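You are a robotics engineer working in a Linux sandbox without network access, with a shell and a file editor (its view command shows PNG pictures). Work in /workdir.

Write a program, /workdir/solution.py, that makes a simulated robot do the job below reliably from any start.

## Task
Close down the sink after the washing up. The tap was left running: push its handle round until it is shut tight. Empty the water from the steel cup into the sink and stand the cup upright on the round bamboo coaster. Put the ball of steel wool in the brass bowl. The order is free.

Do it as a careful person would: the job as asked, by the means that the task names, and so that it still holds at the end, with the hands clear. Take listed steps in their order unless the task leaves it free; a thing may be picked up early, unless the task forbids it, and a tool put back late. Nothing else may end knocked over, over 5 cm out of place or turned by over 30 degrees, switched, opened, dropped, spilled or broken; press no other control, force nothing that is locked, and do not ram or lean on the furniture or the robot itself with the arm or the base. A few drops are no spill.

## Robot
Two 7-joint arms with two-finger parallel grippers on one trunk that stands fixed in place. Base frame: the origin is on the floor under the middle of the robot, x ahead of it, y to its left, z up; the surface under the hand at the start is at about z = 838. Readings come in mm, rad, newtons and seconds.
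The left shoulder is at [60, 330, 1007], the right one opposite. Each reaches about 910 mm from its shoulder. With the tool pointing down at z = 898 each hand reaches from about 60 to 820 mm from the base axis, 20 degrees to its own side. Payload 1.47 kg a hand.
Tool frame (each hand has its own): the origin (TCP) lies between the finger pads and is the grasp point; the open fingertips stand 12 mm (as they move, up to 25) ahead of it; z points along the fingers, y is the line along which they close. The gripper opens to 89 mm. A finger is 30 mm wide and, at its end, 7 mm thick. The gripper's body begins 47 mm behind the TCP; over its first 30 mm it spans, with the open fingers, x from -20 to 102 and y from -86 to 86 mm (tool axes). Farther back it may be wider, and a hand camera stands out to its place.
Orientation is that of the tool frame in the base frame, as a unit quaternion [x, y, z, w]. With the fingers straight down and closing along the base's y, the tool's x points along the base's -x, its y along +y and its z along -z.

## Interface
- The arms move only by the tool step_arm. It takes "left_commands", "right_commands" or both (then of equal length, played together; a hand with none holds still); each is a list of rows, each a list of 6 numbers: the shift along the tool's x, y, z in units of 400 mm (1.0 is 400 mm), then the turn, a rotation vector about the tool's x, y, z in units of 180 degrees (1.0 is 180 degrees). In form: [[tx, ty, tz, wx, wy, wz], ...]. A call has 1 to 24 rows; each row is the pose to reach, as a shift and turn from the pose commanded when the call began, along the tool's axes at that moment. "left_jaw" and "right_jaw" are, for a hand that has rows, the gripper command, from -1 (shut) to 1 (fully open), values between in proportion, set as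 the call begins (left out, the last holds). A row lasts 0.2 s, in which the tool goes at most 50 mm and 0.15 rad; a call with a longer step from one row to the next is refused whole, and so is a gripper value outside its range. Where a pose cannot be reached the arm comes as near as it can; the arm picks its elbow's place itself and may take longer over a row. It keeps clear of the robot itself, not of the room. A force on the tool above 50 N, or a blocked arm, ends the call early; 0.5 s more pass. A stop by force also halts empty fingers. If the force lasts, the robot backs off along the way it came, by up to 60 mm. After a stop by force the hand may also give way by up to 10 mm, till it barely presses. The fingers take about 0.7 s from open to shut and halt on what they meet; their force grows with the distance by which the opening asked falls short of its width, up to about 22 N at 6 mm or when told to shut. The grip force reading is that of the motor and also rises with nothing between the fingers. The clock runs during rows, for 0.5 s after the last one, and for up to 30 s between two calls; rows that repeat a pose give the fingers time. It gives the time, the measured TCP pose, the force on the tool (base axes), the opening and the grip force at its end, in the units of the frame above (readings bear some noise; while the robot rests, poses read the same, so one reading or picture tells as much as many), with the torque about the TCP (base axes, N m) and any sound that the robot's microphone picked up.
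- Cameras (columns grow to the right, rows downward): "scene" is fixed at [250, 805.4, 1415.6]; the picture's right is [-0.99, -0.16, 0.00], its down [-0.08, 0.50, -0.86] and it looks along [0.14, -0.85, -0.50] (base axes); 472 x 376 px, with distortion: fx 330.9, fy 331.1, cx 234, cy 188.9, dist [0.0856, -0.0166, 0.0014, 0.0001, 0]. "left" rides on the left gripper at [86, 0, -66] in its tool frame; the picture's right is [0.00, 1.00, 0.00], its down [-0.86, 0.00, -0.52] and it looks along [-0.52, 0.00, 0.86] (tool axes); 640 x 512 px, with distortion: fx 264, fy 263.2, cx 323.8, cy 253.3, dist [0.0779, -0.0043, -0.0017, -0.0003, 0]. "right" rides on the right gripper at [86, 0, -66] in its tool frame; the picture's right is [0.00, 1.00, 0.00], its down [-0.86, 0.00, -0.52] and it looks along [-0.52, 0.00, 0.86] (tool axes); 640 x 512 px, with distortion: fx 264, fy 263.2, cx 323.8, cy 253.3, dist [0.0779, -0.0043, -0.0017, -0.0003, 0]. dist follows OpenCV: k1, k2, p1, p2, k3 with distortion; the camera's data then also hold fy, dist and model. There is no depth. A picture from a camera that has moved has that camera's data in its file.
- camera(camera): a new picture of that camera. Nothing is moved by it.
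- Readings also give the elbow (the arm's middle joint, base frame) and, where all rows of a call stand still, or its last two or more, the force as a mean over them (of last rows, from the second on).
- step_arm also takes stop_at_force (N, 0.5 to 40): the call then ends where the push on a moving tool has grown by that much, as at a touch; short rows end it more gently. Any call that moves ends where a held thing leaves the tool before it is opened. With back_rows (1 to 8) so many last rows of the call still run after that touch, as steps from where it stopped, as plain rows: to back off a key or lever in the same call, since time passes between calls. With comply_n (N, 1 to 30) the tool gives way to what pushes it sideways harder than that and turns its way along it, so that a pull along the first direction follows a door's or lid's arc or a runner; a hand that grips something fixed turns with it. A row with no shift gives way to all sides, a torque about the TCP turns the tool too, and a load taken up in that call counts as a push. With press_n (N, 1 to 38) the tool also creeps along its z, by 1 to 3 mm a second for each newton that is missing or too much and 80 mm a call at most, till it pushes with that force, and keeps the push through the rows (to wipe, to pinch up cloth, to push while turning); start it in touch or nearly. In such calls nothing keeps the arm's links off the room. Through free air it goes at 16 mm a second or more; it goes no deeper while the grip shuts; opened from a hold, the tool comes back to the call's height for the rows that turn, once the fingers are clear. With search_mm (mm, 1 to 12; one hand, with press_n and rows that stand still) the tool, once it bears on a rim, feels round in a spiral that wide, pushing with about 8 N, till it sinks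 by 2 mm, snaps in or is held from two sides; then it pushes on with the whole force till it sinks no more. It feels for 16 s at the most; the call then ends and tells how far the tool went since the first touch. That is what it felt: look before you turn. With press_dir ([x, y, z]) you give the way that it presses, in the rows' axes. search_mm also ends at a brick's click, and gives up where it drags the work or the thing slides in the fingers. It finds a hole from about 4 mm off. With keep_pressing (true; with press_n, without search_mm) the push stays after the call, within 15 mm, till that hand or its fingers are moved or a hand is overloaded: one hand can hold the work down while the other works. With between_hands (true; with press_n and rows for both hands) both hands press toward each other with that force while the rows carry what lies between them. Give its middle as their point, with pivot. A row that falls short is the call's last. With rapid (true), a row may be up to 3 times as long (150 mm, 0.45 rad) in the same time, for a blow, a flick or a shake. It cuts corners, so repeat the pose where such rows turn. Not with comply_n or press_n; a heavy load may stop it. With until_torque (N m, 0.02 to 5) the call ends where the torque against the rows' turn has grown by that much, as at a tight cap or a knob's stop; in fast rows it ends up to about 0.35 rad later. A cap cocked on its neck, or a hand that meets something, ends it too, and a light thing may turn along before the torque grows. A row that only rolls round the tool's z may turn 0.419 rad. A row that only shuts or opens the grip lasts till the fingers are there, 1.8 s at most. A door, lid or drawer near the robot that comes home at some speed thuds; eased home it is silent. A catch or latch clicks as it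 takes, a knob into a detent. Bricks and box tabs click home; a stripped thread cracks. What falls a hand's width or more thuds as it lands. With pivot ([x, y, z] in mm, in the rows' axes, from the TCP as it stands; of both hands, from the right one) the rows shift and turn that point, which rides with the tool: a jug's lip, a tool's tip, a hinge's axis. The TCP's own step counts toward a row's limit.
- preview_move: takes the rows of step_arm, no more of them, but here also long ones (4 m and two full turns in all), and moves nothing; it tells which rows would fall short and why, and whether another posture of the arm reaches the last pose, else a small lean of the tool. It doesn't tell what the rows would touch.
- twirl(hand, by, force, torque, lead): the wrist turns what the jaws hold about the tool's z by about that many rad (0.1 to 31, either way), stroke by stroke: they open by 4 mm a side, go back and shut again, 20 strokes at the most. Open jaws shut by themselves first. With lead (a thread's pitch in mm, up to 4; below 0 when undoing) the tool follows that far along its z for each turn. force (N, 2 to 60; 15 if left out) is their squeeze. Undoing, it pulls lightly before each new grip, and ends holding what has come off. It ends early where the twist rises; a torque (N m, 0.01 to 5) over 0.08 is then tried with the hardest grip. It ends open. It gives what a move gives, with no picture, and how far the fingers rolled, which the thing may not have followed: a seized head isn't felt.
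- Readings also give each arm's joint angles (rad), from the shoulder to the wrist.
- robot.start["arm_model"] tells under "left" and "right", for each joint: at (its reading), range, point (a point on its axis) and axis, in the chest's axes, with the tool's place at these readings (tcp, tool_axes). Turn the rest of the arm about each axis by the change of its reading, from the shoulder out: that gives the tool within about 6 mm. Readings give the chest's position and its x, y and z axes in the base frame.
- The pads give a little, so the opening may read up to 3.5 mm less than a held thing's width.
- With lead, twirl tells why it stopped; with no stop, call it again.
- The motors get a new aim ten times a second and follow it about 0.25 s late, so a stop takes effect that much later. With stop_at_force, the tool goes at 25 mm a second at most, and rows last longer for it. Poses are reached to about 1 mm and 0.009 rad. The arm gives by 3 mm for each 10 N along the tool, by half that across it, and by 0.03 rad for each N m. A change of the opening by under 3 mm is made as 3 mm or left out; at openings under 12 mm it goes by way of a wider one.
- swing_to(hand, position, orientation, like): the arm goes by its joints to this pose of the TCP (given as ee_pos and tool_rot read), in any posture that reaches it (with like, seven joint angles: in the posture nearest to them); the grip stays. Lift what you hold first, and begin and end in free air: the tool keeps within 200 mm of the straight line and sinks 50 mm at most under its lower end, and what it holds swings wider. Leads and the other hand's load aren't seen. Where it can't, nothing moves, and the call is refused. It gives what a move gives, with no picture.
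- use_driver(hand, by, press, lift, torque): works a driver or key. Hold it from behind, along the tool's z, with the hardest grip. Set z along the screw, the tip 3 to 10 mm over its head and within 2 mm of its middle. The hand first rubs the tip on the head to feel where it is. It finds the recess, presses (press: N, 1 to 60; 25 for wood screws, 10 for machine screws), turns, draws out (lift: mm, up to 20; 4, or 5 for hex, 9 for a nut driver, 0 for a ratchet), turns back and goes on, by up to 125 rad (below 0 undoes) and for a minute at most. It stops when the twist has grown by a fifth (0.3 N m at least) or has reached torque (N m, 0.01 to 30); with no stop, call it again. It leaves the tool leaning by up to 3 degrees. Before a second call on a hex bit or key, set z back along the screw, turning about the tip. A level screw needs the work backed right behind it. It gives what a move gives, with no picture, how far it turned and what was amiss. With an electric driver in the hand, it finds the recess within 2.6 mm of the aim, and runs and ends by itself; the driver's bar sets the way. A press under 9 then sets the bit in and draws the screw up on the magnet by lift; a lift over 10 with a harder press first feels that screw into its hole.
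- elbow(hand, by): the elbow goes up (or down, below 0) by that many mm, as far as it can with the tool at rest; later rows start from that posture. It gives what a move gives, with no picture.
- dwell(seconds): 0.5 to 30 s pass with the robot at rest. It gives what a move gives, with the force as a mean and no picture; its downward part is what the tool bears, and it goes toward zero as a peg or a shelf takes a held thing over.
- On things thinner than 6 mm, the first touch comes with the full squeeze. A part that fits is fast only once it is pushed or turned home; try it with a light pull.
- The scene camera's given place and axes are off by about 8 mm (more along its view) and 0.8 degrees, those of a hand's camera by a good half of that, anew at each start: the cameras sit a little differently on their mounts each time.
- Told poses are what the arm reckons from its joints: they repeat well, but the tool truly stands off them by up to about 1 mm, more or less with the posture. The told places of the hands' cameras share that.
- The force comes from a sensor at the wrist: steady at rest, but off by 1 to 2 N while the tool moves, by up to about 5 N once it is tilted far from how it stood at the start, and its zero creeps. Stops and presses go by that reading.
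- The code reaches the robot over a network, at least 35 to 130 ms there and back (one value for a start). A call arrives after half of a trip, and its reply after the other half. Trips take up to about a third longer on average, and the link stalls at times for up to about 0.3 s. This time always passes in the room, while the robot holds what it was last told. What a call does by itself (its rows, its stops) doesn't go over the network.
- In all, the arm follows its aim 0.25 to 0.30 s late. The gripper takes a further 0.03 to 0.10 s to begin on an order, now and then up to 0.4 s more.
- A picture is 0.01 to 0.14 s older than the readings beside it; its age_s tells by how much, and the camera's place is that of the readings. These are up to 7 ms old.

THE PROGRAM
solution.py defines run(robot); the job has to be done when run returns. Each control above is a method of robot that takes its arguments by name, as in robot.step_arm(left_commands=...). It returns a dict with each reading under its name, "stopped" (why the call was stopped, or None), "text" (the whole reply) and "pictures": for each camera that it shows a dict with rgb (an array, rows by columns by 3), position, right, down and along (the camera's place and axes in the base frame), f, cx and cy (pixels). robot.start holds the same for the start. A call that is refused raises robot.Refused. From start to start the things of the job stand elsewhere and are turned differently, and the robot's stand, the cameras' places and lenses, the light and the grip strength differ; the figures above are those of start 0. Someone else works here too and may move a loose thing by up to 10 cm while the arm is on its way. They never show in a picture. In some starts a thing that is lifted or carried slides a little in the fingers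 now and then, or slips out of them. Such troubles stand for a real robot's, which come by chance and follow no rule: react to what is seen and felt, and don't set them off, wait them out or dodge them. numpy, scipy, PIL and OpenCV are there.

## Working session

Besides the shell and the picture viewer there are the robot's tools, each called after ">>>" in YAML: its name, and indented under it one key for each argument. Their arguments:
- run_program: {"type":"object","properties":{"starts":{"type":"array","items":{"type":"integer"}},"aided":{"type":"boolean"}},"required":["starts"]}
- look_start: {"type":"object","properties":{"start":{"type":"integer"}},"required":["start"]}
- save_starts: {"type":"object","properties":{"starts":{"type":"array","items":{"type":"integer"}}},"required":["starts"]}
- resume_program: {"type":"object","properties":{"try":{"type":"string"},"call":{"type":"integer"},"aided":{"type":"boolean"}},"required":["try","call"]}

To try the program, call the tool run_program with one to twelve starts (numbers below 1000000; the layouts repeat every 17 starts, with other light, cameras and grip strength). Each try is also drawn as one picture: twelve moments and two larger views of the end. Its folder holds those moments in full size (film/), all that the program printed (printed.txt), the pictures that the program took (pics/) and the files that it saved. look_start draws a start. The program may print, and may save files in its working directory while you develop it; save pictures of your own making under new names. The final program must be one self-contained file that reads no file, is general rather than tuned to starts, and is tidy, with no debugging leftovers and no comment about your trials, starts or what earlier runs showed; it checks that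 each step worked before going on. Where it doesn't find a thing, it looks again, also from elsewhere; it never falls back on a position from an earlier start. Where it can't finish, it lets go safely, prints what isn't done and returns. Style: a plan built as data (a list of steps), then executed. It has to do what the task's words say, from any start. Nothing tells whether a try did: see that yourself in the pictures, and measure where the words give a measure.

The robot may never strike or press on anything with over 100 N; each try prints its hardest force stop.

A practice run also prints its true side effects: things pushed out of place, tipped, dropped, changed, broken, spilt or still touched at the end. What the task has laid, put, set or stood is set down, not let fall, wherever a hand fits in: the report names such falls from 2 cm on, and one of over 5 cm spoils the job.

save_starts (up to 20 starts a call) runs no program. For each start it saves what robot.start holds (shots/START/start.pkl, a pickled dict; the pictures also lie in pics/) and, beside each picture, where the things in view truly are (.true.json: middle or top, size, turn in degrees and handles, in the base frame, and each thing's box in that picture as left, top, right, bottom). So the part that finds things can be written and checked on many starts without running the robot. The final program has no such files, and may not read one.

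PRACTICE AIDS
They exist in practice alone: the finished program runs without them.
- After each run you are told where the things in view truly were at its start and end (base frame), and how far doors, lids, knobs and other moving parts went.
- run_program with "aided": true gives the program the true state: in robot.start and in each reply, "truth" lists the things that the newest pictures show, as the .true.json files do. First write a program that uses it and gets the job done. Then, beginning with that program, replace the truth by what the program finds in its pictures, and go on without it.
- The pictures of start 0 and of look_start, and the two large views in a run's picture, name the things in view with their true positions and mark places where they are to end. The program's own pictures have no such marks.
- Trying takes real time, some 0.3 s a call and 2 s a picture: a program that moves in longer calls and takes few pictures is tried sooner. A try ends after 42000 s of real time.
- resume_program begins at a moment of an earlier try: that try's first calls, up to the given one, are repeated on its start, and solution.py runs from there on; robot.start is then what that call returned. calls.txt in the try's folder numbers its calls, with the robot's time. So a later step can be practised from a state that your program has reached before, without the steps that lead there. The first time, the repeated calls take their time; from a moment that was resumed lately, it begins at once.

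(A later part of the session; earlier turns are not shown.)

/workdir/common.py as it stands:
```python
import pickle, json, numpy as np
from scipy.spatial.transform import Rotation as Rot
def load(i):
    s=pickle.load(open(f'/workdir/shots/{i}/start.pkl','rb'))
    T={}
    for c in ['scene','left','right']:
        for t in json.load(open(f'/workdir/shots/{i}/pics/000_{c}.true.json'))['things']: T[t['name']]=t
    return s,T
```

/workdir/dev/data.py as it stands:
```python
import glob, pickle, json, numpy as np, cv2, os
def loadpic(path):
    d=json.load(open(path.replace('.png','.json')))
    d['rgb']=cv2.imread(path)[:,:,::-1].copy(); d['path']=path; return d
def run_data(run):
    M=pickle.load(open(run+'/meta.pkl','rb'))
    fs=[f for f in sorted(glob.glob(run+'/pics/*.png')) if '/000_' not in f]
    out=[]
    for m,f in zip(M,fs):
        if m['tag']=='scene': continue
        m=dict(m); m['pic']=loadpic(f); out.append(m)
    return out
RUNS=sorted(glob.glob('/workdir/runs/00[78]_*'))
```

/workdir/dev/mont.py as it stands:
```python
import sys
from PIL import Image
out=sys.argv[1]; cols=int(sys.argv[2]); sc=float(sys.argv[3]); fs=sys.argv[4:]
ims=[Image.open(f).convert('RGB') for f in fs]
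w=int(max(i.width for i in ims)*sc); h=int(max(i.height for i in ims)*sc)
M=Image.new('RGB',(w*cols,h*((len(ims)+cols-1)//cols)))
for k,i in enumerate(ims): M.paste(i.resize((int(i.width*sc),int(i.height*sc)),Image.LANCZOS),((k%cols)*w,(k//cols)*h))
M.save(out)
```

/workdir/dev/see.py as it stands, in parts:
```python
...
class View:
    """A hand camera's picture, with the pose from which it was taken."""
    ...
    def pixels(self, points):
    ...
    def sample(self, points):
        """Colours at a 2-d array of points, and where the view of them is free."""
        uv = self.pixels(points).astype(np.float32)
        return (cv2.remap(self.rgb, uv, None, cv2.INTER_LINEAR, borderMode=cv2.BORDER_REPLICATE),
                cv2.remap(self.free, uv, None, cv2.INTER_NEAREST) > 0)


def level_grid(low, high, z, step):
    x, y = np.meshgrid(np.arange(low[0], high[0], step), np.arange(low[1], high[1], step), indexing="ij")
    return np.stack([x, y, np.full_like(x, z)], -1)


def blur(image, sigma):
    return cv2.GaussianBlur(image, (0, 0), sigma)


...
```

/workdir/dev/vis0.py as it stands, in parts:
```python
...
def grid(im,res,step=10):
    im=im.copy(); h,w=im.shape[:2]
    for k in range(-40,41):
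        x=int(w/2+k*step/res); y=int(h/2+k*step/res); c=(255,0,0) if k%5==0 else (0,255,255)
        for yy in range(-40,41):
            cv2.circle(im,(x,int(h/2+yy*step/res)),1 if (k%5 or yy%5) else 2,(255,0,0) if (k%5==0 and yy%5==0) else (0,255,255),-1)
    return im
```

View /workdir/pics/ra.png

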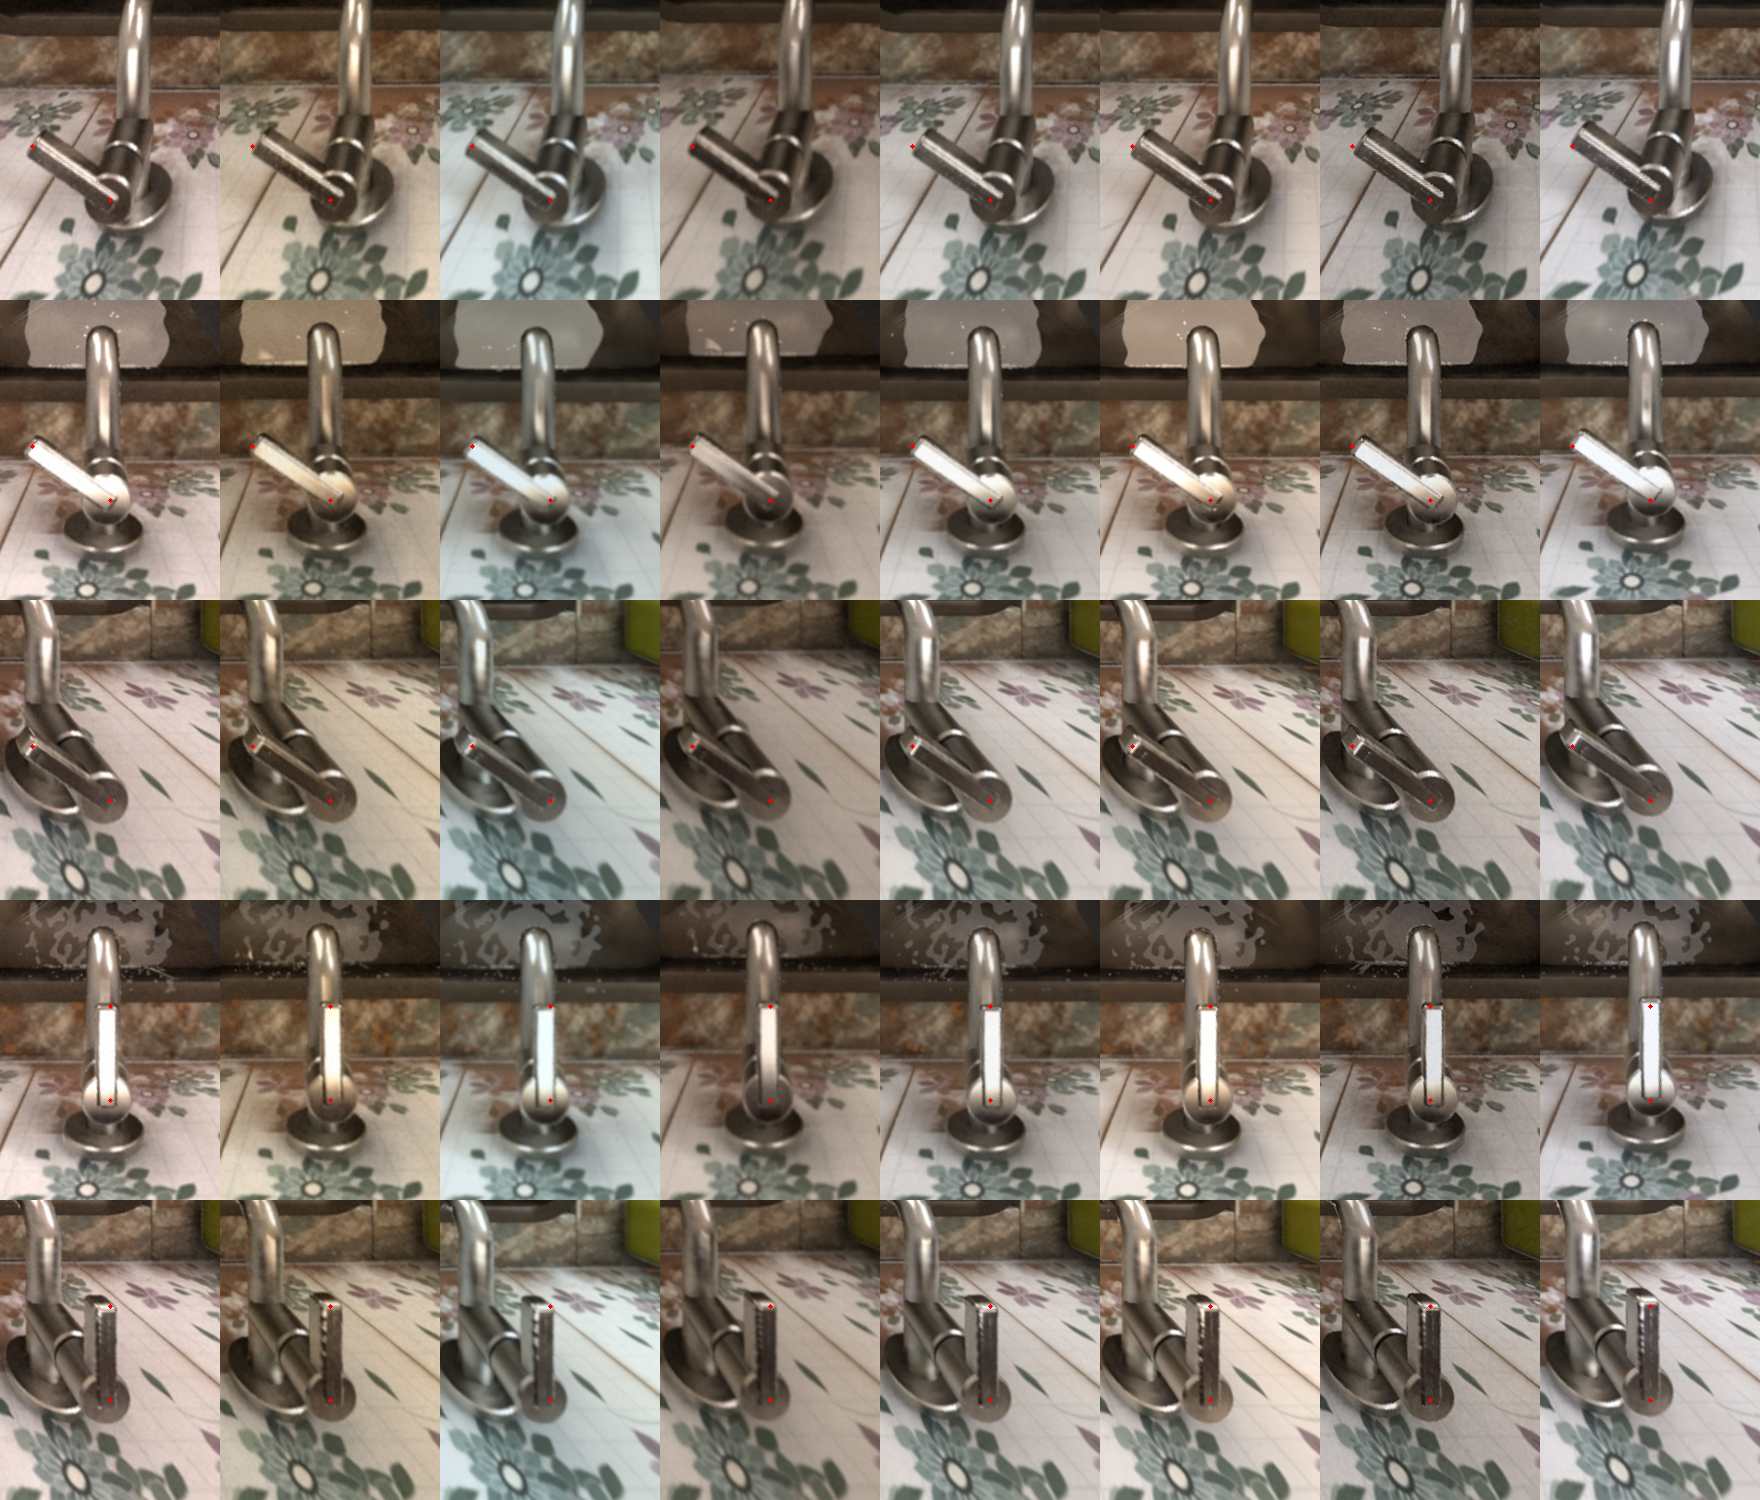

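```bash
cd /workdir && cat > dev/t4.py <<'E'
import sys; sys.path.insert(0,'/workdir/dev')
from data import *; from see import *
from common import load
np.set_printoptions(precision=2,suppress=True,linewidth=170)
MO=pickle.load(open('dev/mounts.pkl','rb'))
def feats(rgb):
    l=np.log(rgb+8); return np.stack([l.mean(-1),l[...,0]-l[...,2],l[...,1]-(l[...,0]+l[...,2])/2],-1)
S={}
for run in RUNS:
    D=run_data(run); T={}
    for m in D[:3]: T.update(m['truth'])
    sink=np.array(T['steel sink']['centre'])[:2]
    for m in D:
        T.update(m['truth'])
        if m['tag'] not in('survey','cup hover','scourer hover','coaster look','bowl look'): continue
        v=View(m['pic'],m['pos'],m['rot'],m['width'],MO[run,'left'])
        rgb,free=v.sample(level_grid(sink+[-260,250],sink+[100,540],838,2)); f=feats(rgb)[free]; 
        if m is D[0]: ref=np.median(f,0); print(run[-7:],ref)
        r=np.median(f,0); S.setdefault('counter med',[]).append(r-ref); S.setdefault('counter5',[]).append(np.percentile(f,10,0)-ref); S.setdefault('counter95',[]).append(np.percentile(f,90,0)-ref)
        for n,z,r0,r1 in [('steel cup',943,0,38),('bamboo coaster',844,0,30),('bell metal bowl',884,0,30),('bell metal bowl',884,38,46),('steel scourer',858,0,28)]:
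            if n not in m['truth']: continue
            t=T[n]; c=np.array(t['centre'])
            if t['foot_top_z'][0]>840: continue
            g=level_grid(c[:2]-50,c[:2]+50,z,1.5); rgb,free=v.sample(g); d=np.linalg.norm(g[...,:2]-c[:2],axis=-1); k=(d>=r0)&(d<r1)
            if free[k].mean()<0.95: continue
            F=feats(rgb); l=F[...,0]; tex=np.abs(blur(l,0.6)-blur(l,2))
            S.setdefault((n,r0),[]).append([*(np.median(F[k],0)-ref),np.mean(tex[k])])
        rgb,free=v.sample(level_grid(sink+[-260,250],sink+[100,540],858,1.5)); l=feats(rgb)[...,0]; tex=blur(np.abs(blur(l,0.6)-blur(l,2)),4); S.setdefault('ctex',[]).append(np.percentile(tex[free],[25,50,75]))
for k,v in S.items(): print(k,len(v),*np.percentile(v,[0,5,50,95,100],0).T)
for i in range(17):
    s,T=load(i); k=np.array(T['steel sink']['centre'][:2])
    print(i,k,*[(np.array(T[n]['centre'][:2])-k).astype(int) for n in ('steel cup','bamboo coaster','bell metal bowl','steel scourer')])
print({k:v for k,v in T.items() if 'tub' in k or 'rack' in k or 'spat' in k}); print(T.keys())
E
PYTHONPATH=/workdir python3 dev/t4.py
```

```text
Traceback (most recent call last):
  File "/workdir/dev/t4.py", line 2, in <module>
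    from data import *; from see import *
    ^^^^^^^^^^^^^^^^^^
  File "/workdir/dev/data.py", line 1, in <module>
    import glob, pickle, json, numpy as np, cv2, os
ModuleNotFoundError: No module named 'cv2'
```

```bash
cd /workdir && cp common.py dev/common.py && python3 dev/t4.py
```

```text
start12 [4.97 0.19 0.03]
_start7 [4.94 0.24 0.04]
_start9 [4.8  0.23 0.03]
start18 [4.99 0.28 0.03]
start19 [4.89 0.3  0.03]
start20 [4.98 0.19 0.03]
start21 [4.71 0.13 0.04]
start22 [4.87 0.15 0.02]
start23 [4.98 0.16 0.04]
start25 [5.02 0.22 0.02]
start27 [4.97 0.12 0.03]
counter med 77 [-0.28 -0.17 -0.01  0.09  0.16] [-1.01 -0.02  0.    0.03  0.06] [-0.01 -0.01  0.    0.01  0.21]
counter5 77 [-1.21 -0.92 -0.5  -0.29 -0.16] [-1.65 -0.13 -0.08 -0.04 -0.02] [-0.04 -0.03 -0.02 -0.01  0.  ]
counter95 77 [0.04 0.12 0.27 0.38 0.44] [0.06 0.08 0.26 0.89 1.11] [0.01 0.01 0.04 0.24 0.48]
('bamboo coaster', 0) 48 [-0.15 -0.11  0.07  0.22  0.34] [0.01 0.06 0.43 0.51 0.52] [-0.02 -0.01  0.04  0.06  0.06] [0.01 0.01 0.01 0.01 0.03]
('bell metal bowl', 0) 51 [-0.52 -0.42 -0.22 -0.11  0.01] [-0.1   0.72  0.76  0.8   0.81] [-0.02  0.18  0.19  0.21  0.21] [0.01 0.04 0.05 0.06 0.06]
('bell metal bowl', 38) 42 [-1.48 -1.38 -0.9  -0.37 -0.24] [-0.08  0.72  1.08  1.43  1.5 ] [-0.02  0.18  0.26  0.35  0.38] [0.01 0.05 0.09 0.12 0.12]
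('steel scourer', 0) 46 [-0.61 -0.58 -0.45 -0.3  -0.27] [-0.15 -0.13 -0.1  -0.05 -0.04] [-0.05 -0.04 -0.04 -0.03 -0.03] [0.08 0.08 0.09 0.11 0.12]
ctex 77 [0.02 0.02 0.02 0.03 0.03] [0.03 0.03 0.03 0.04 0.04] [0.04 0.04 0.04 0.05 0.07]
('steel cup', 0) 36 [-0.74 -0.59 -0.32  0.03  0.06] [-0.15 -0.13 -0.1  -0.05 -0.04] [-0.04 -0.03 -0.03 -0.02 -0.01] [0.02 0.02 0.02 0.03 0.04]
0 [ 510. -205.] [-112  397] [-121  555] [ 41 463] [ 52 295]
1 [ 510. -205.] [-180  305] [-147  670] [-60 448] [ 56 322]
2 [ 510. -255.] [-168  382] [-233  589] [-124  565] [  8 288]
3 [ 610. -255.] [-153  338] [-225  499] [-120  644] [ 47 279]
4 [ 560. -205.] [-180  327] [-34 446] [-98 595] [ 61 309]
5 [ 560. -205.] [-94 351] [-106  507] [ 49 422] [ 66 266]
6 [ 560. -205.] [-194  332] [-169  663] [-15 436] [-61 297]
7 [ 660. -305.] [-197  313] [-144  605] [-79 462] [-17 335]
8 [ 560. -205.] [-105  305] [-82 683] [-65 562] [ 42 334]
9 [ 560. -155.] [-85 466] [-203  470] [ 42 447] [ 13 272]
10 [ 560. -305.] [-202  422] [-178  626] [ 45 453] [ 57 314]
11 [ 560. -205.] [-208  312] [-83 477] [-74 608] [120 493]
12 [ 660. -205.] [-217  296] [-136  496] [-11 434] [-87 290]
13 [ 510. -255.] [-140  305] [-200  426] [-100  566] [-24 352]
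14 [ 560. -155.] [-221  344] [-145  504] [ 22 475] [ 13 330]
15 [ 560. -205.] [-171  304] [-143  635] [-51 450] [ 23 266]
16 [ 560. -205.] [-85 315] [-221  481] [-35 473] [ 52 338]
{}
dict_keys(['kitchen tap', 'steel cup', 'steel sink', 'bamboo coaster', 'steel scourer', 'bell metal bowl', 'kitchen light switch', 'yard light switch', 'exhaust fan switch', 'wash shed light switch', 'kitchen left window bolt', 'kitchen right window bolt'])
```

```bash
cd /workdir && cat >> dev/see.py <<'E'


def ramp(value, low, high):
    return np.clip((value - low) / (high - low), 0, 1)


class Flat:
    """A view laid out on a level grid, as brightness and tints relative to the counter's."""

    def __init__(self, view, grid, tint):
        rgb, free = view.sample(grid)
        red, green, blue = np.moveaxis(np.log(rgb + 8), -1, 0)
        self.step = grid[1, 0, 0] - grid[0, 0, 0]
        self.free = free.astype(np.float32)
        self.light = (red + green + blue) / 3
        self.warm = blur(red - blue, 1) - np.float32(tint[0])
        self.green = blur(green - (red + blue) / 2, 1) - np.float32(tint[1])

    def band(self, value, inner, outer):
        """For each centre: the sum of value over the visible part of a ring, and the share of it that is visible."""
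        reach = int(outer / self.step) + 1
        x, y = np.mgrid[-reach:reach + 1, -reach:reach + 1] * self.step
        r = np.hypot(x, y)
        ring = ramp(r, inner - self.step / 2, inner + self.step / 2) * ramp(r, outer + self.step / 2, outer - self.step / 2)
        ring /= ring.sum()
        total = lambda image, kernel: cv2.filter2D(np.float32(image * self.free), -1, kernel, borderType=cv2.BORDER_CONSTANT)
        if np.iscomplexobj(value):
            turn = ring * np.exp(2j * np.arctan2(y, x))
            return np.array([total(value.real, turn.real) + total(value.imag, turn.imag), total(1, ring)])
        return np.array([total(value, ring), total(1, ring)])

    def lines(self):
        """Thin dark lines as unit complex numbers at twice their normal's angle; bright ones are negative."""
        light = blur(self.light, 0.8)
        second = lambda dx, dy: cv2.Sobel(light, -1, dy, dx, scale=0.25)
        bend = second(2, 0) - second(0, 2) + 2j * second(1, 1)
        return bend / (abs(bend) + 0.02)

    def edges(self, image):
        dx, dy = np.gradient(image)
        slope = (dx + 1j * dy) ** 2
        return slope / (abs(slope) + 0.02 ** 2)


def cup_signs(flat):
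    return [(1.0, flat.band(-flat.lines(), 41.5, 43)), (-0.5, flat.band(ramp(flat.warm, 0.1, 0.4), 0, 38))]


def coaster_signs(flat):
    tan = ramp(flat.warm, 0.1, 0.35)
    return [(0.8, flat.band(flat.lines(), 33.5, 35)), (0.4, flat.band(tan, 0, 39)), (-0.4, flat.band(tan, 44, 52))]


def bowl_signs(flat):
    gold = ramp(flat.warm, 0.3, 0.6) * ramp(flat.green, 0.05, 0.13)
    return [(0.5, flat.band(flat.edges(flat.warm), 47, 49)), (0.5, flat.band(gold, 40, 47)), (-0.5, flat.band(gold, 50, 57))]


def scourer_signs(flat):
    rough = blur(abs(blur(flat.light, 0.6) - blur(flat.light, 2)), 1.5)
    wire = ramp(rough, 0.03, 0.07) * ramp(flat.warm, 0.1, 0)
    return [(1.0, flat.band(wire, 8, 32)), (-0.7, flat.band(wire, 39, 48))]


def score_map(views, signs, grid, tint):
    found = [signs(Flat(view, grid, tint)) for view in views]
    score = 0
    for parts in zip(*found):
        total, seen = sum(sums for _, sums in parts)
        score = score + parts[0][0] * total / np.maximum(seen, 0.5)
    return score
E
cat > dev/t5.py <<'E'
import sys; sys.path.insert(0,'/workdir/dev')
from data import *; from see import *
np.set_printoptions(precision=2,suppress=True,linewidth=170)
MO=pickle.load(open('dev/mounts.pkl','rb'))
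TH={'steel cup':(cup_signs,943),'bamboo coaster':(coaster_signs,844),'bell metal bowl':(bowl_signs,884),'steel scourer':(scourer_signs,858)}
S={}
for run in RUNS:
    D=run_data(run); T={}
    for m in D[:3]: T.update(m['truth'])
    sink=np.array(T['steel sink']['centre'])[:2]
    for m in D:
        T.update(m['truth']); m['T']=dict(T); m['v']=View(m['pic'],m['pos'],m['rot'],m['width'],MO[run,m['side']])
    F=[Flat(m['v'],level_grid(sink+[-260,250],sink+[0,700],838,3),[0,0]) for m in D[:3]]
    tint=[np.median(np.concatenate([getattr(f,k)[f.free>0] for f in F])) for k in ('warm','green')]
    for n,(sg,z) in TH.items():
        for tag in {'steel cup':['survey','cup hover','cup down','cup placed','survey2','end'],'bamboo coaster':['survey','coaster look','cup placed','survey2','end'],'bell metal bowl':['survey','survey2','bowl look','bowl near','scourer placed','end'],'steel scourer':['survey','survey2','scourer hover','scourer down','scourer placed','end']}[n]:
            ms=[m for m in D if m['tag']==tag]; t=ms[-1]['T'][n]; c=np.array(t['centre'])
            if t['tilt']>20: continue
            zz=z+(t['foot_top_z'][0]-838)
            g=level_grid(sink+[-340,150],sink+[300,850],zz,1.5)
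            s=score_map([m['v'] for m in ms],sg,g,tint)
            rel=g[...,:2]-sink; ok=(rel[...,0]>-275)&(rel[...,0]<215)&~((abs(rel[...,0])<164)&(abs(rel[...,1])<234))&~((rel[...,0]>20)&(rel[...,1]>550))
            s[~ok]=-1; d=np.linalg.norm(g[...,:2]-c[:2],axis=-1)
            i=np.unravel_index(np.where(d<15,s,-1).argmax(),s.shape); j=np.unravel_index(np.where(d>40,s,-1).argmax(),s.shape)
            S.setdefault((n,tag),[]).append([s[i],s[j],d[i],*(g[i]-c)[:2]])
for k,v in S.items():
    v=np.array(v); print(k,'true',np.percentile(v[:,0],[0,20,50,100]),'false',np.percentile(v[:,1],[50,100]),'err',np.percentile(v[:,2],[50,100]),v[:,3:].mean(0))
E
time python3 dev/t5.py
```

```text
('steel cup', 'survey') true [0.18 0.31 0.37 0.58] false [0.27 0.3 ] err [1.12 2.  ] [-0.14 -0.14]
('steel cup', 'cup hover') true [0.23 0.32 0.39 0.57] false [0.31 0.37] err [1.58 3.61] [-0.68 -1.36]
('steel cup', 'cup down') true [0.49 0.55 0.59 0.79] false [0.26 0.34] err [3.2 5.7] [-2.05 -2.45]
('steel cup', 'cup placed') true [0.25 0.28 0.37 0.56] false [0.34 0.38] err [2.06 2.83] [-1.41 -1.09]
('steel cup', 'survey2') true [0.13 0.28 0.43 0.76] false [0.34 0.37] err [2.   3.61] [-0.18 -1.64]
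('steel cup', 'end') true [0.23 0.29 0.34 0.69] false [0.34 0.36] err [1.79 2.5 ] [-0.85 -1.2 ]
('bamboo coaster', 'survey') true [0.78 0.84 0.94 0.98] false [0.3  0.39] err [1.41 2.5 ] [ 0.18 -0.59]
('bamboo coaster', 'coaster look') true [0.86 0.9  0.91 0.99] false [0.4 0.7] err [1.12 2.12] [ 0.32 -0.32]
('bamboo coaster', 'cup placed') true [0.1  0.18 0.19 0.25] false [0.43 0.51] err [13.6  14.77] [1.82 7.18]
('bamboo coaster', 'survey2') true [0.12 0.13 0.17 0.26] false [0.38 0.43] err [ 9.6  14.53] [ 0.05 -2.5 ]
('bamboo coaster', 'end') true [0.12 0.17 0.2  0.93] false [0.44 0.49] err [ 9.71 11.7 ] [-2.27 -0.45]
('bell metal bowl', 'survey') true [0.88 0.9  0.93 0.98] false [0.17 0.2 ] err [2.5  4.03] [-0.23 -0.36]
('bell metal bowl', 'survey2') true [0.74 0.89 0.91 0.93] false [0.31 0.34] err [2.5  4.12] [-0.09 -0.64]
('bell metal bowl', 'bowl look') true [0.94 0.94 0.96 0.99] false [0.35 0.53] err [3.35 4.03] [-0.23  0.23]
('bell metal bowl', 'bowl near') true [0.72 0.72 0.74 0.75] false [0.4  0.52] err [2.24 5.52] [-0.91 -0.59]
('bell metal bowl', 'scourer placed') true [0.75 0.81 0.83 0.88] false [0.36 0.49] err [2.06 4.74] [-0.86 -0.73]
('bell metal bowl', 'end') true [0.74 0.75 0.81 0.87] false [0.38 0.44] err [1.8  6.08] [-1.41 -0.73]
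('steel scourer', 'survey') true [0.75 0.76 0.8  0.91] false [0.4  0.44] err [1.5 6.1] [ 0.32 -0.68]
('steel scourer', 'survey2') true [0.61 0.72 0.81 0.9 ] false [0.47 0.62] err [1.58 6.52] [ 0.45 -1.36]
('steel scourer', 'scourer hover') true [0.83 0.83 0.86 0.92] false [0.37 0.41] err [2.5  4.74] [2.09 1.23]
('steel scourer', 'scourer down') true [0.56 0.69 0.7  0.8 ] false [0.43 0.49] err [10.06 14.71] [9.32 3.68]
('steel scourer', 'scourer placed') true [0.77 0.78 0.79 0.85] false [0.44 0.51] err [6.71 9.19] [3.68 3.91]
('steel scourer', 'end') true [0.6  0.69 0.74 0.82] false [0.35 0.42] err [ 8.5  13.12] [6.41 3.23]
real	0m22.438s
user	0m22.507s
sys	0m0.574s
```

```bash
cd /workdir && cat > dev/t6.py <<'E'
import sys; sys.path.insert(0,'/workdir/dev')
from data import *; from see import *
MO=pickle.load(open('dev/mounts.pkl','rb'))
cols=[]
for tag,n,z in (('cup hover','steel cup',943),('cup down','steel cup',943),('bowl look','bell metal bowl',884)):
  row=[]
  for run in RUNS:
    D=run_data(run); m=[m for m in D if m['tag']==tag][0]; t=m['truth'][n]; c=np.array(t['centre'])
    v=View(m['pic'],m['pos'],m['rot'],m['width'],MO[run,'left'])
    r,a=np.meshgrid(np.arange(33,58,0.25),np.radians(np.arange(0,360,0.7)+t['yaw']),indexing='ij')
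    rgb,free=v.sample(np.stack([c[0]+r*np.cos(a),c[1]+r*np.sin(a),r*0+z],-1))
    rgb[~free]*=0.5; rgb[[28,48,68],::6]=(255,0,0); row.append(rgb.astype(np.uint8))
  cols.append(np.vstack(row))
cv2.imwrite('pics/ra.png',np.hstack(cols)[:,:,::-1])
E
python3 dev/t6.py; python3 dev/mont.py pics/m1.png 4 0.7 runs/008_start18/pics/{038,042,051,057,059,066,074,078,080,083,092,094}_left.png
```

```text
(no output)
```

View /workdir/pics/ra.png

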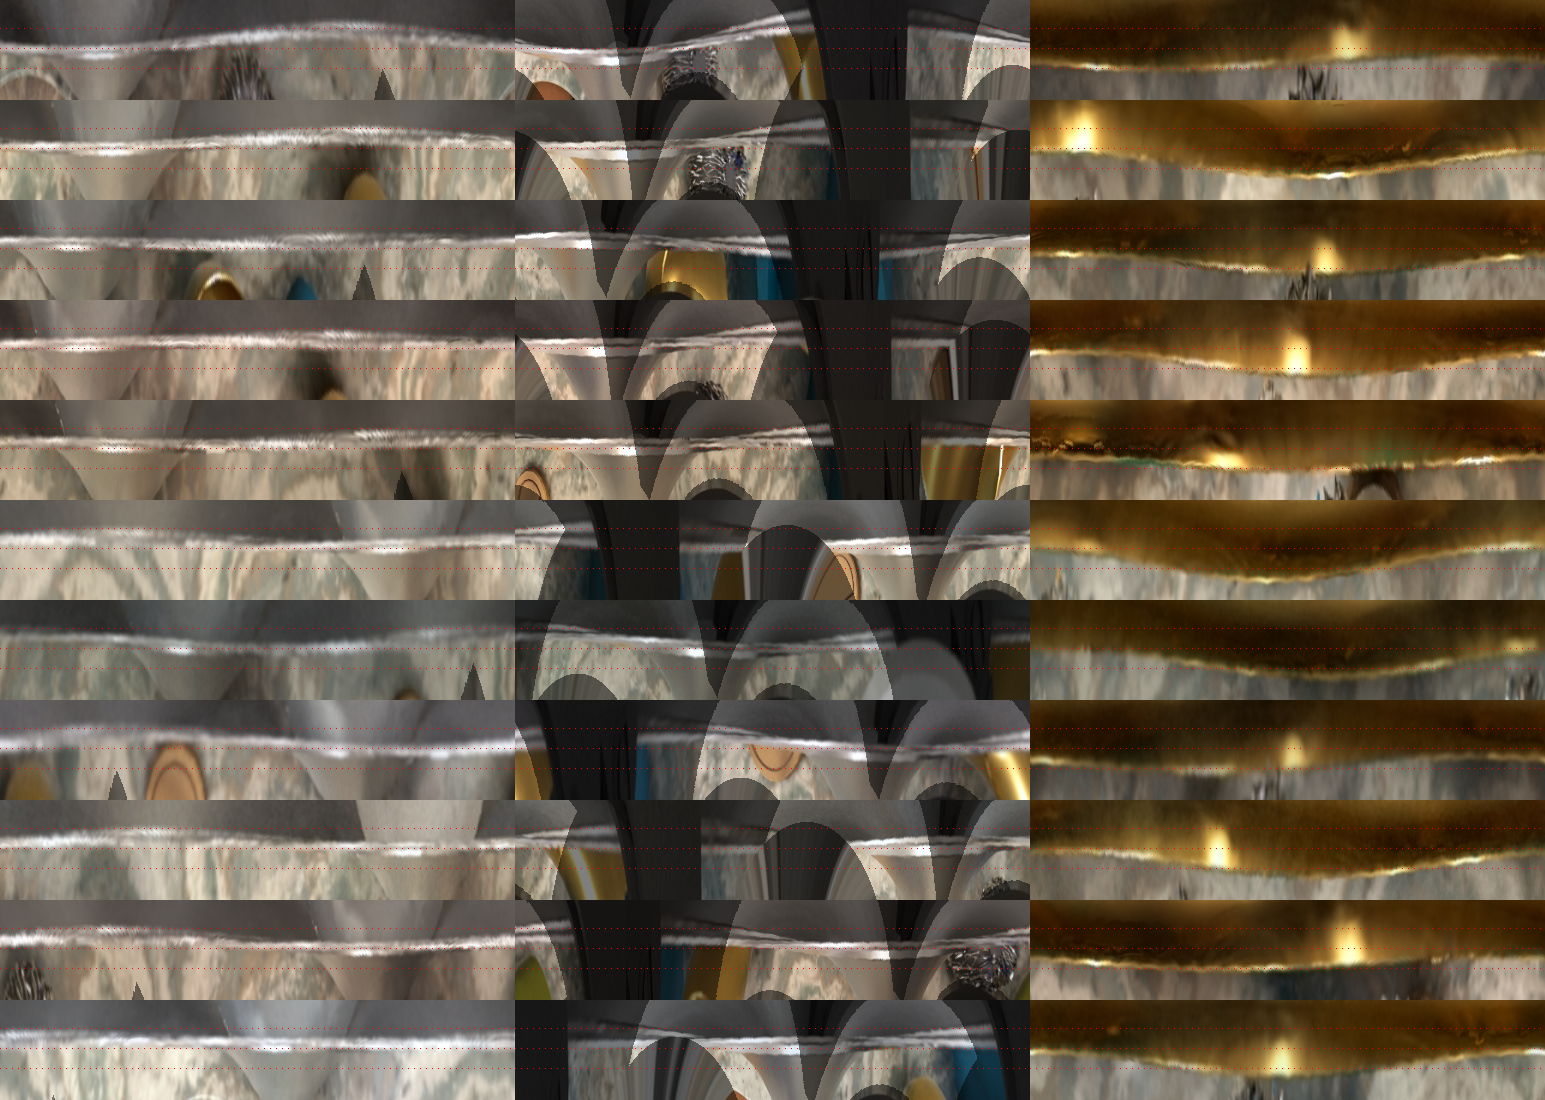

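View /workdir/pics/m1.png

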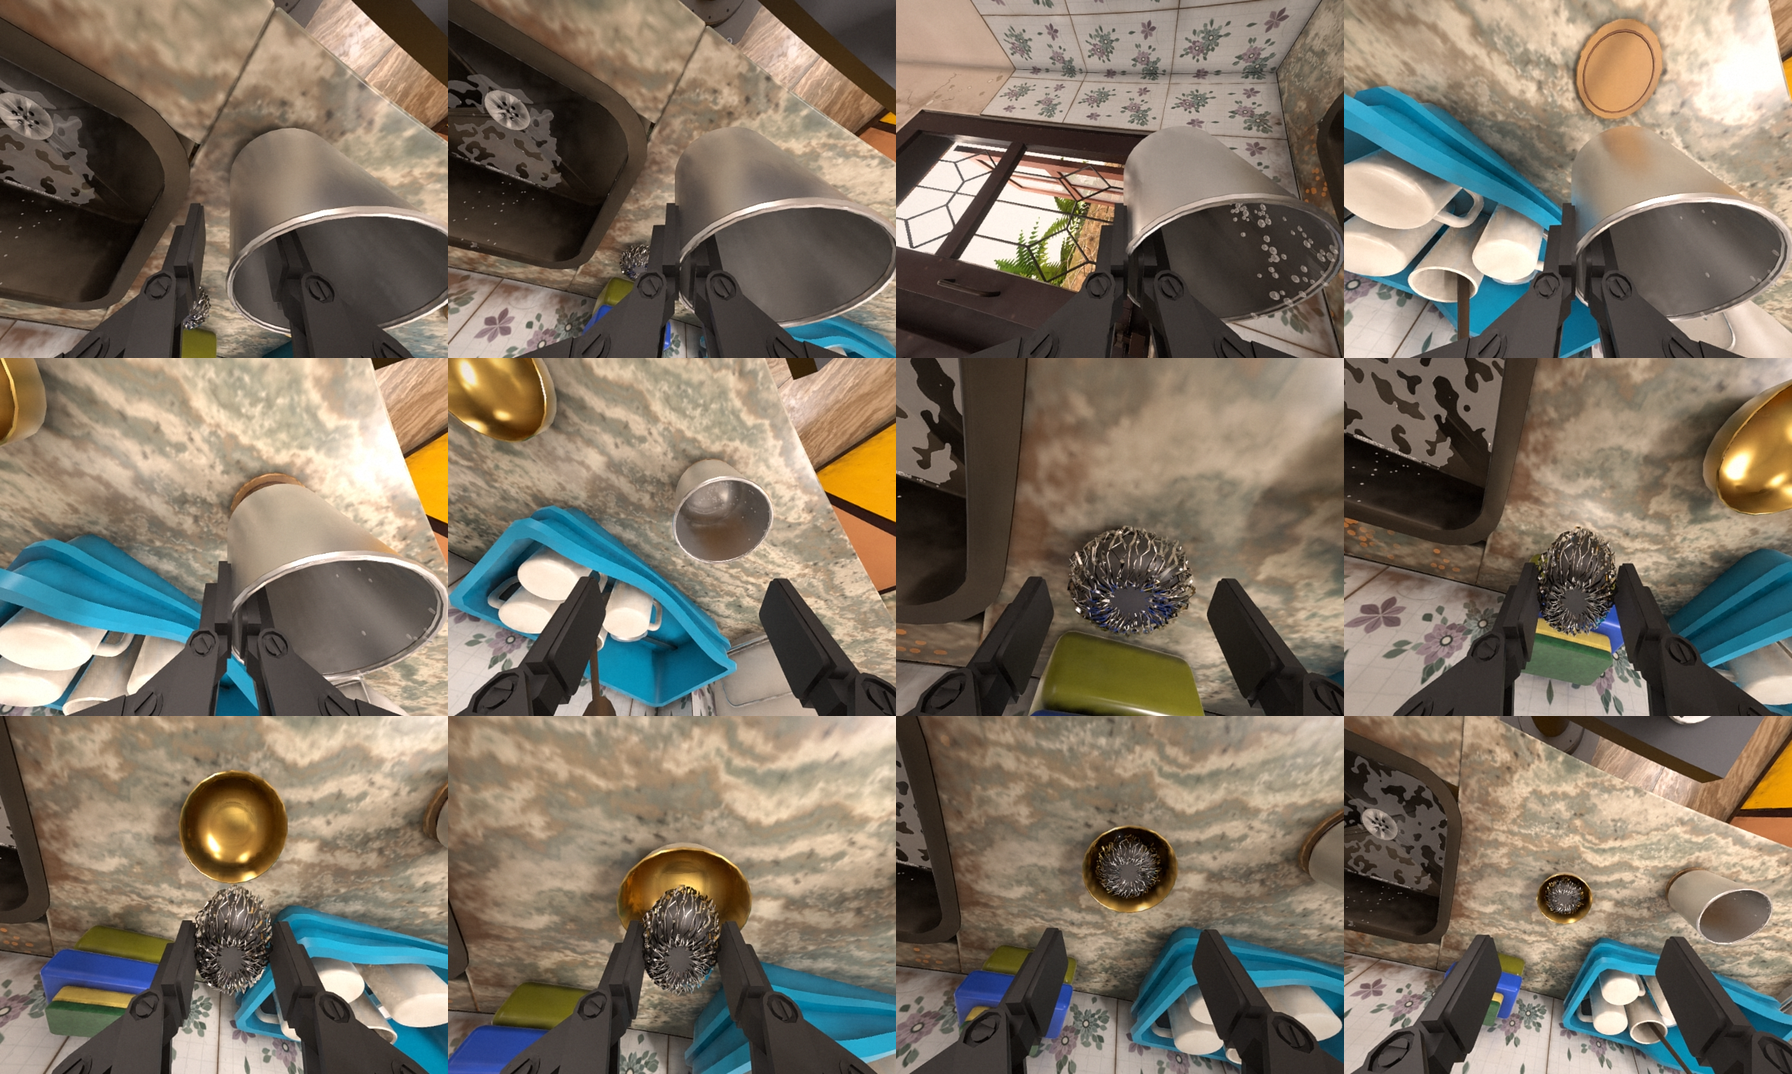

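```bash
cd /workdir && sed -i 's/flat.lines(), 41.5, 43)/flat.lines(), 42.5, 44)/; s/flat.edges(flat.warm), 47, 49)/flat.edges(flat.warm), 47.5, 49.5)/' dev/see.py && cat >> dev/see.py <<'E'


SINK = np.array([164.0, 234.0])


def rounded_gap(offset, half, corner):
    """Signed distance in the plane from a rectangle with rounded corners."""
    beyond = abs(offset) - (np.asarray(half) - corner)
    return np.linalg.norm(np.maximum(beyond, 0), axis=-1) + np.minimum(beyond.max(-1), 0) - corner


def sink_signs(flat):
    reach = int((SINK.max() + 30) / flat.step)
    gap = rounded_gap(np.moveaxis(np.mgrid[-reach:reach + 1, -reach:reach + 1], 0, -1) * flat.step, SINK, 35)
    usual = np.percentile(flat.light[flat.free > 0], 70) if flat.free.any() else 0
    dark = ramp(flat.light, usual - 0.3, usual - 0.9)
    out = []
    for weight, zone in ((1, (gap < 0) & (gap > -25)), (-1, (gap > 0) & (gap < 25))):
        k = np.float32(zone / zone.sum())
        out.append((weight, np.array([cv2.filter2D(np.float32(im * flat.free), -1, k, borderType=cv2.BORDER_CONSTANT) for im in (dark, 1)])))
    return out


def edge_field(view):
    light = blur(np.log(view.rgb.mean(-1) + 8), 1.0)
    dv, du = np.gradient(light)
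    slope = (du + 1j * dv) ** 2
    return slope / (abs(slope) + 0.03 ** 2) * view.free


def along_edges(view, field, points, directions):
    """How well the picture's edges run along the directions at the points, from -1 to 1."""
    uv = view.pixels(points)
    way = (view.pixels(points + directions) - uv) @ [1, 1j]
    u, v = np.moveaxis(np.clip(np.round(uv).astype(int), 0, np.array(field.shape[::-1]) - 1), -1, 0)
    return -(field[v, u] * np.conj(way / abs(way)) ** 2).real


def outline(eye, start, end, radius, count=12):
    """Points and directions of the two outlines of a rod as seen from eye."""
    axis = (end - start) / np.linalg.norm(end - start)
    middle = np.linspace(start, end, count)
    side = np.cross(axis, middle - eye)
    side *= radius / np.linalg.norm(side, axis=-1, keepdims=True)
    return np.vstack([middle + side, middle - side]), np.tile(axis, (2 * count, 1))


def hoop(centre, u, v, radius, angles):
    c, s = np.cos(angles)[:, None], np.sin(angles)[:, None]
    return centre + radius * (c * u + s * v), c * v - s * u
E
cat > dev/t7.py <<'E'
import sys; sys.path.insert(0,'/workdir/dev')
from data import *; from see import *
from common import load
from scipy.spatial.transform import Rotation
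np.set_printoptions(precision=2,suppress=True,linewidth=170)
for i in range(17):
    s,T=load(i); c=np.array(T['steel sink']['centre']); out=[]
    V=[View(s['pictures'][k],np.array(s[k+'_ee_pos']),Rotation.from_quat(s[k+'_tool_rot']).as_matrix(),89,np.zeros(6)) for k in ('left','right')]
    for vs in (V,V[:1],V[1:]):
        g=level_grid([50,-900],[1100,700],840,5); sc=score_map(vs,sink_signs,g,[0,0]); j=np.unravel_index(sc.argmax(),sc.shape)
        d=np.linalg.norm(g[...,:2]-c[:2],axis=-1); out+= [(g[j]-c)[:2],round(sc[j],2),round(sc[d>60].max(),2)]
    print(i,*out)
MO=pickle.load(open('dev/mounts.pkl','rb'))
for run in RUNS:
    D=run_data(run); c=np.array(D[1]['truth']['steel sink']['centre']); out=[]
    for side,tags in (('left',['survey']),('right',['rsurvey'])):
        vs=[View(m['pic'],m['pos'],m['rot'],m['width'],MO[run,m['side']]) for m in D if m['tag'] in tags]
        g=level_grid(c[:2]-[240,310],c[:2]+[240,310],840,2); sc=score_map(vs,sink_signs,g,[0,0]); j=np.unravel_index(sc.argmax(),sc.shape)
        out+= [(g[j]-c)[:2],round(sc[j],2)]
    print(run[-7:],*out)
E
time python3 dev/t7.py; sed -i "s/('bell metal bowl':.*$//" dev/t5.py; python3 dev/t5.py | head -6
```

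```text
0 [-440.  125.] 0.48 0.48 [-440.  120.] 0.49 0.49 [-10. -15.] 0.56 0.34
1 [-430.  155.] 0.46 0.46 [-430.  155.] 0.46 0.46 [ -5. -15.] 0.57 0.35
2 [-5.  5.] 0.44 0.37 [-5. 10.] 0.5 0.37 [-15. -10.] 0.52 0.36
3 [-10.   5.] 0.47 0.3 [-20.  15.] 0.54 0.42 [ -5. -15.] 0.55 0.32
4 [-10.   5.] 0.54 0.48 [-10.  20.] 0.59 0.39 [-10. -10.] 0.6 0.36
5 [-440. -105.] 0.47 0.47 [-25.   5.] 0.42 0.41 [-15.   5.] 0.44 0.34
6 [-10. -15.] 0.5 0.44 [-435.  200.] 0.45 0.45 [-10. -15.] 0.61 0.36
7 [-5. 10.] 0.57 0.34 [-10.  10.] 0.59 0.41 [-5.  5.] 0.6 0.38
8 [-10.   5.] 0.49 0.37 [-10.   5.] 0.51 0.42 [-10. -15.] 0.5 0.37
9 [-15.   5.] 0.49 0.41 [-15.  20.] 0.53 0.44 [-15. -15.] 0.61 0.36
10 [-5. 10.] 0.53 0.38 [-5. 10.] 0.53 0.42 [-5. 10.] 0.53 0.32
11 [-10. -10.] 0.46 0.44 [-10.  15.] 0.57 0.45 [-20. -10.] 0.57 0.38
12 [-15.  -5.] 0.49 0.28 [-25. -15.] 0.57 0.39 [-10.   0.] 0.48 0.33
13 [-430.  -80.] 0.48 0.48 [-10.  10.] 0.41 0.39 [-15.   5.] 0.48 0.34
14 [-10.   5.] 0.46 0.36 [-15.  15.] 0.49 0.45 [ -5. -10.] 0.49 0.36
15 [ -5. -10.] 0.45 0.35 [-440.  190.] 0.45 0.45 [ -5. -10.] 0.55 0.32
16 [-10.  15.] 0.52 0.33 [-10.  10.] 0.56 0.42 [-10. -15.] 0.53 0.35
start12 [ 6. 10.] 0.56 [10. -6.] 0.56
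_start7 [ 0. 12.] 0.65 [10.  8.] 0.58
_start9 [-2. 12.] 0.62 [ 12. -10.] 0.58
start18 [8. 8.] 0.56 [ 10. -10.] 0.64
start19 [ 0. 12.] 0.6 [ 10. -10.] 0.59
start20 [ 8. 10.] 0.6 [ 10. -12.] 0.61
start21 [10. 10.] 0.58 [8. 6.] 0.58
start22 [-2.  8.] 0.56 [10. 10.] 0.6
start23 [ 8. 10.] 0.56 [10. -8.] 0.6
start25 [-4. 12.] 0.54 [12. -8.] 0.62
start27 [10. 12.] 0.59 [  8. -10.] 0.66
('steel cup', 'survey') true [0.74 0.78 0.8  0.83] false [0.28 0.3 ] err [0.71 1.58] [-0.27  0.  ]
('steel cup', 'cup hover') true [0.6  0.7  0.76 0.82] false [0.3  0.41] err [1.12 3.61] [-0.82 -0.82]
('steel cup', 'cup down') true [0.46 0.53 0.68 0.87] false [0.24 0.34] err [1.41 3.61] [-0.95 -0.95]
('steel cup', 'cup placed') true [0.63 0.71 0.72 0.84] false [0.32 0.38] err [1.58 2.83] [-1.14 -0.95]
('steel cup', 'survey2') true [0.56 0.67 0.75 0.8 ] false [0.33 0.37] err [1.58 2.5 ] [-0.45 -1.23]
('steel cup', 'end') true [0.61 0.69 0.7  0.84] false [0.33 0.35] err [1.79 2.5 ] [-1.   -1.05]
real	0m4.973s
user	0m5.016s
sys	0m0.108s
```

```bash
cd /workdir && cat > dev/t8.py <<'E'
import sys; sys.path.insert(0,'/workdir/dev')
from data import *; from see import *
MO=pickle.load(open('dev/mounts.pkl','rb'))
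out=[]
for run in (RUNS[3],RUNS[1]):
    D=run_data(run); c=np.array(D[1]['truth']['steel sink']['centre']); row=[]
    for m,z in ((D[4],840),(D[0],915)):
        v=View(m['pic'],m['pos'],m['rot'],m['width'],MO[run,m['side']])
        lo=c[:2]+([-320,-400] if z==840 else [-320,200])
        rgb,free=v.sample(level_grid(lo,lo+[620,800],z,1)); rgb=rgb.astype(np.uint8); rgb[~free]//=2
        for x in range(-300,300,50):
            for y in range(-400,1000,50): cv2.circle(rgb,(int(y+c[1]-lo[1]),int(x+c[0]-lo[0])),2 if x and y else 4,(255,0,0),-1)
        row.append(rgb)
    out.append(np.hstack(row))
cv2.imwrite('pics/ra.png',np.vstack(out)[:,:,::-1])
E
python3 dev/t8.py
```

```text
(no output)
```

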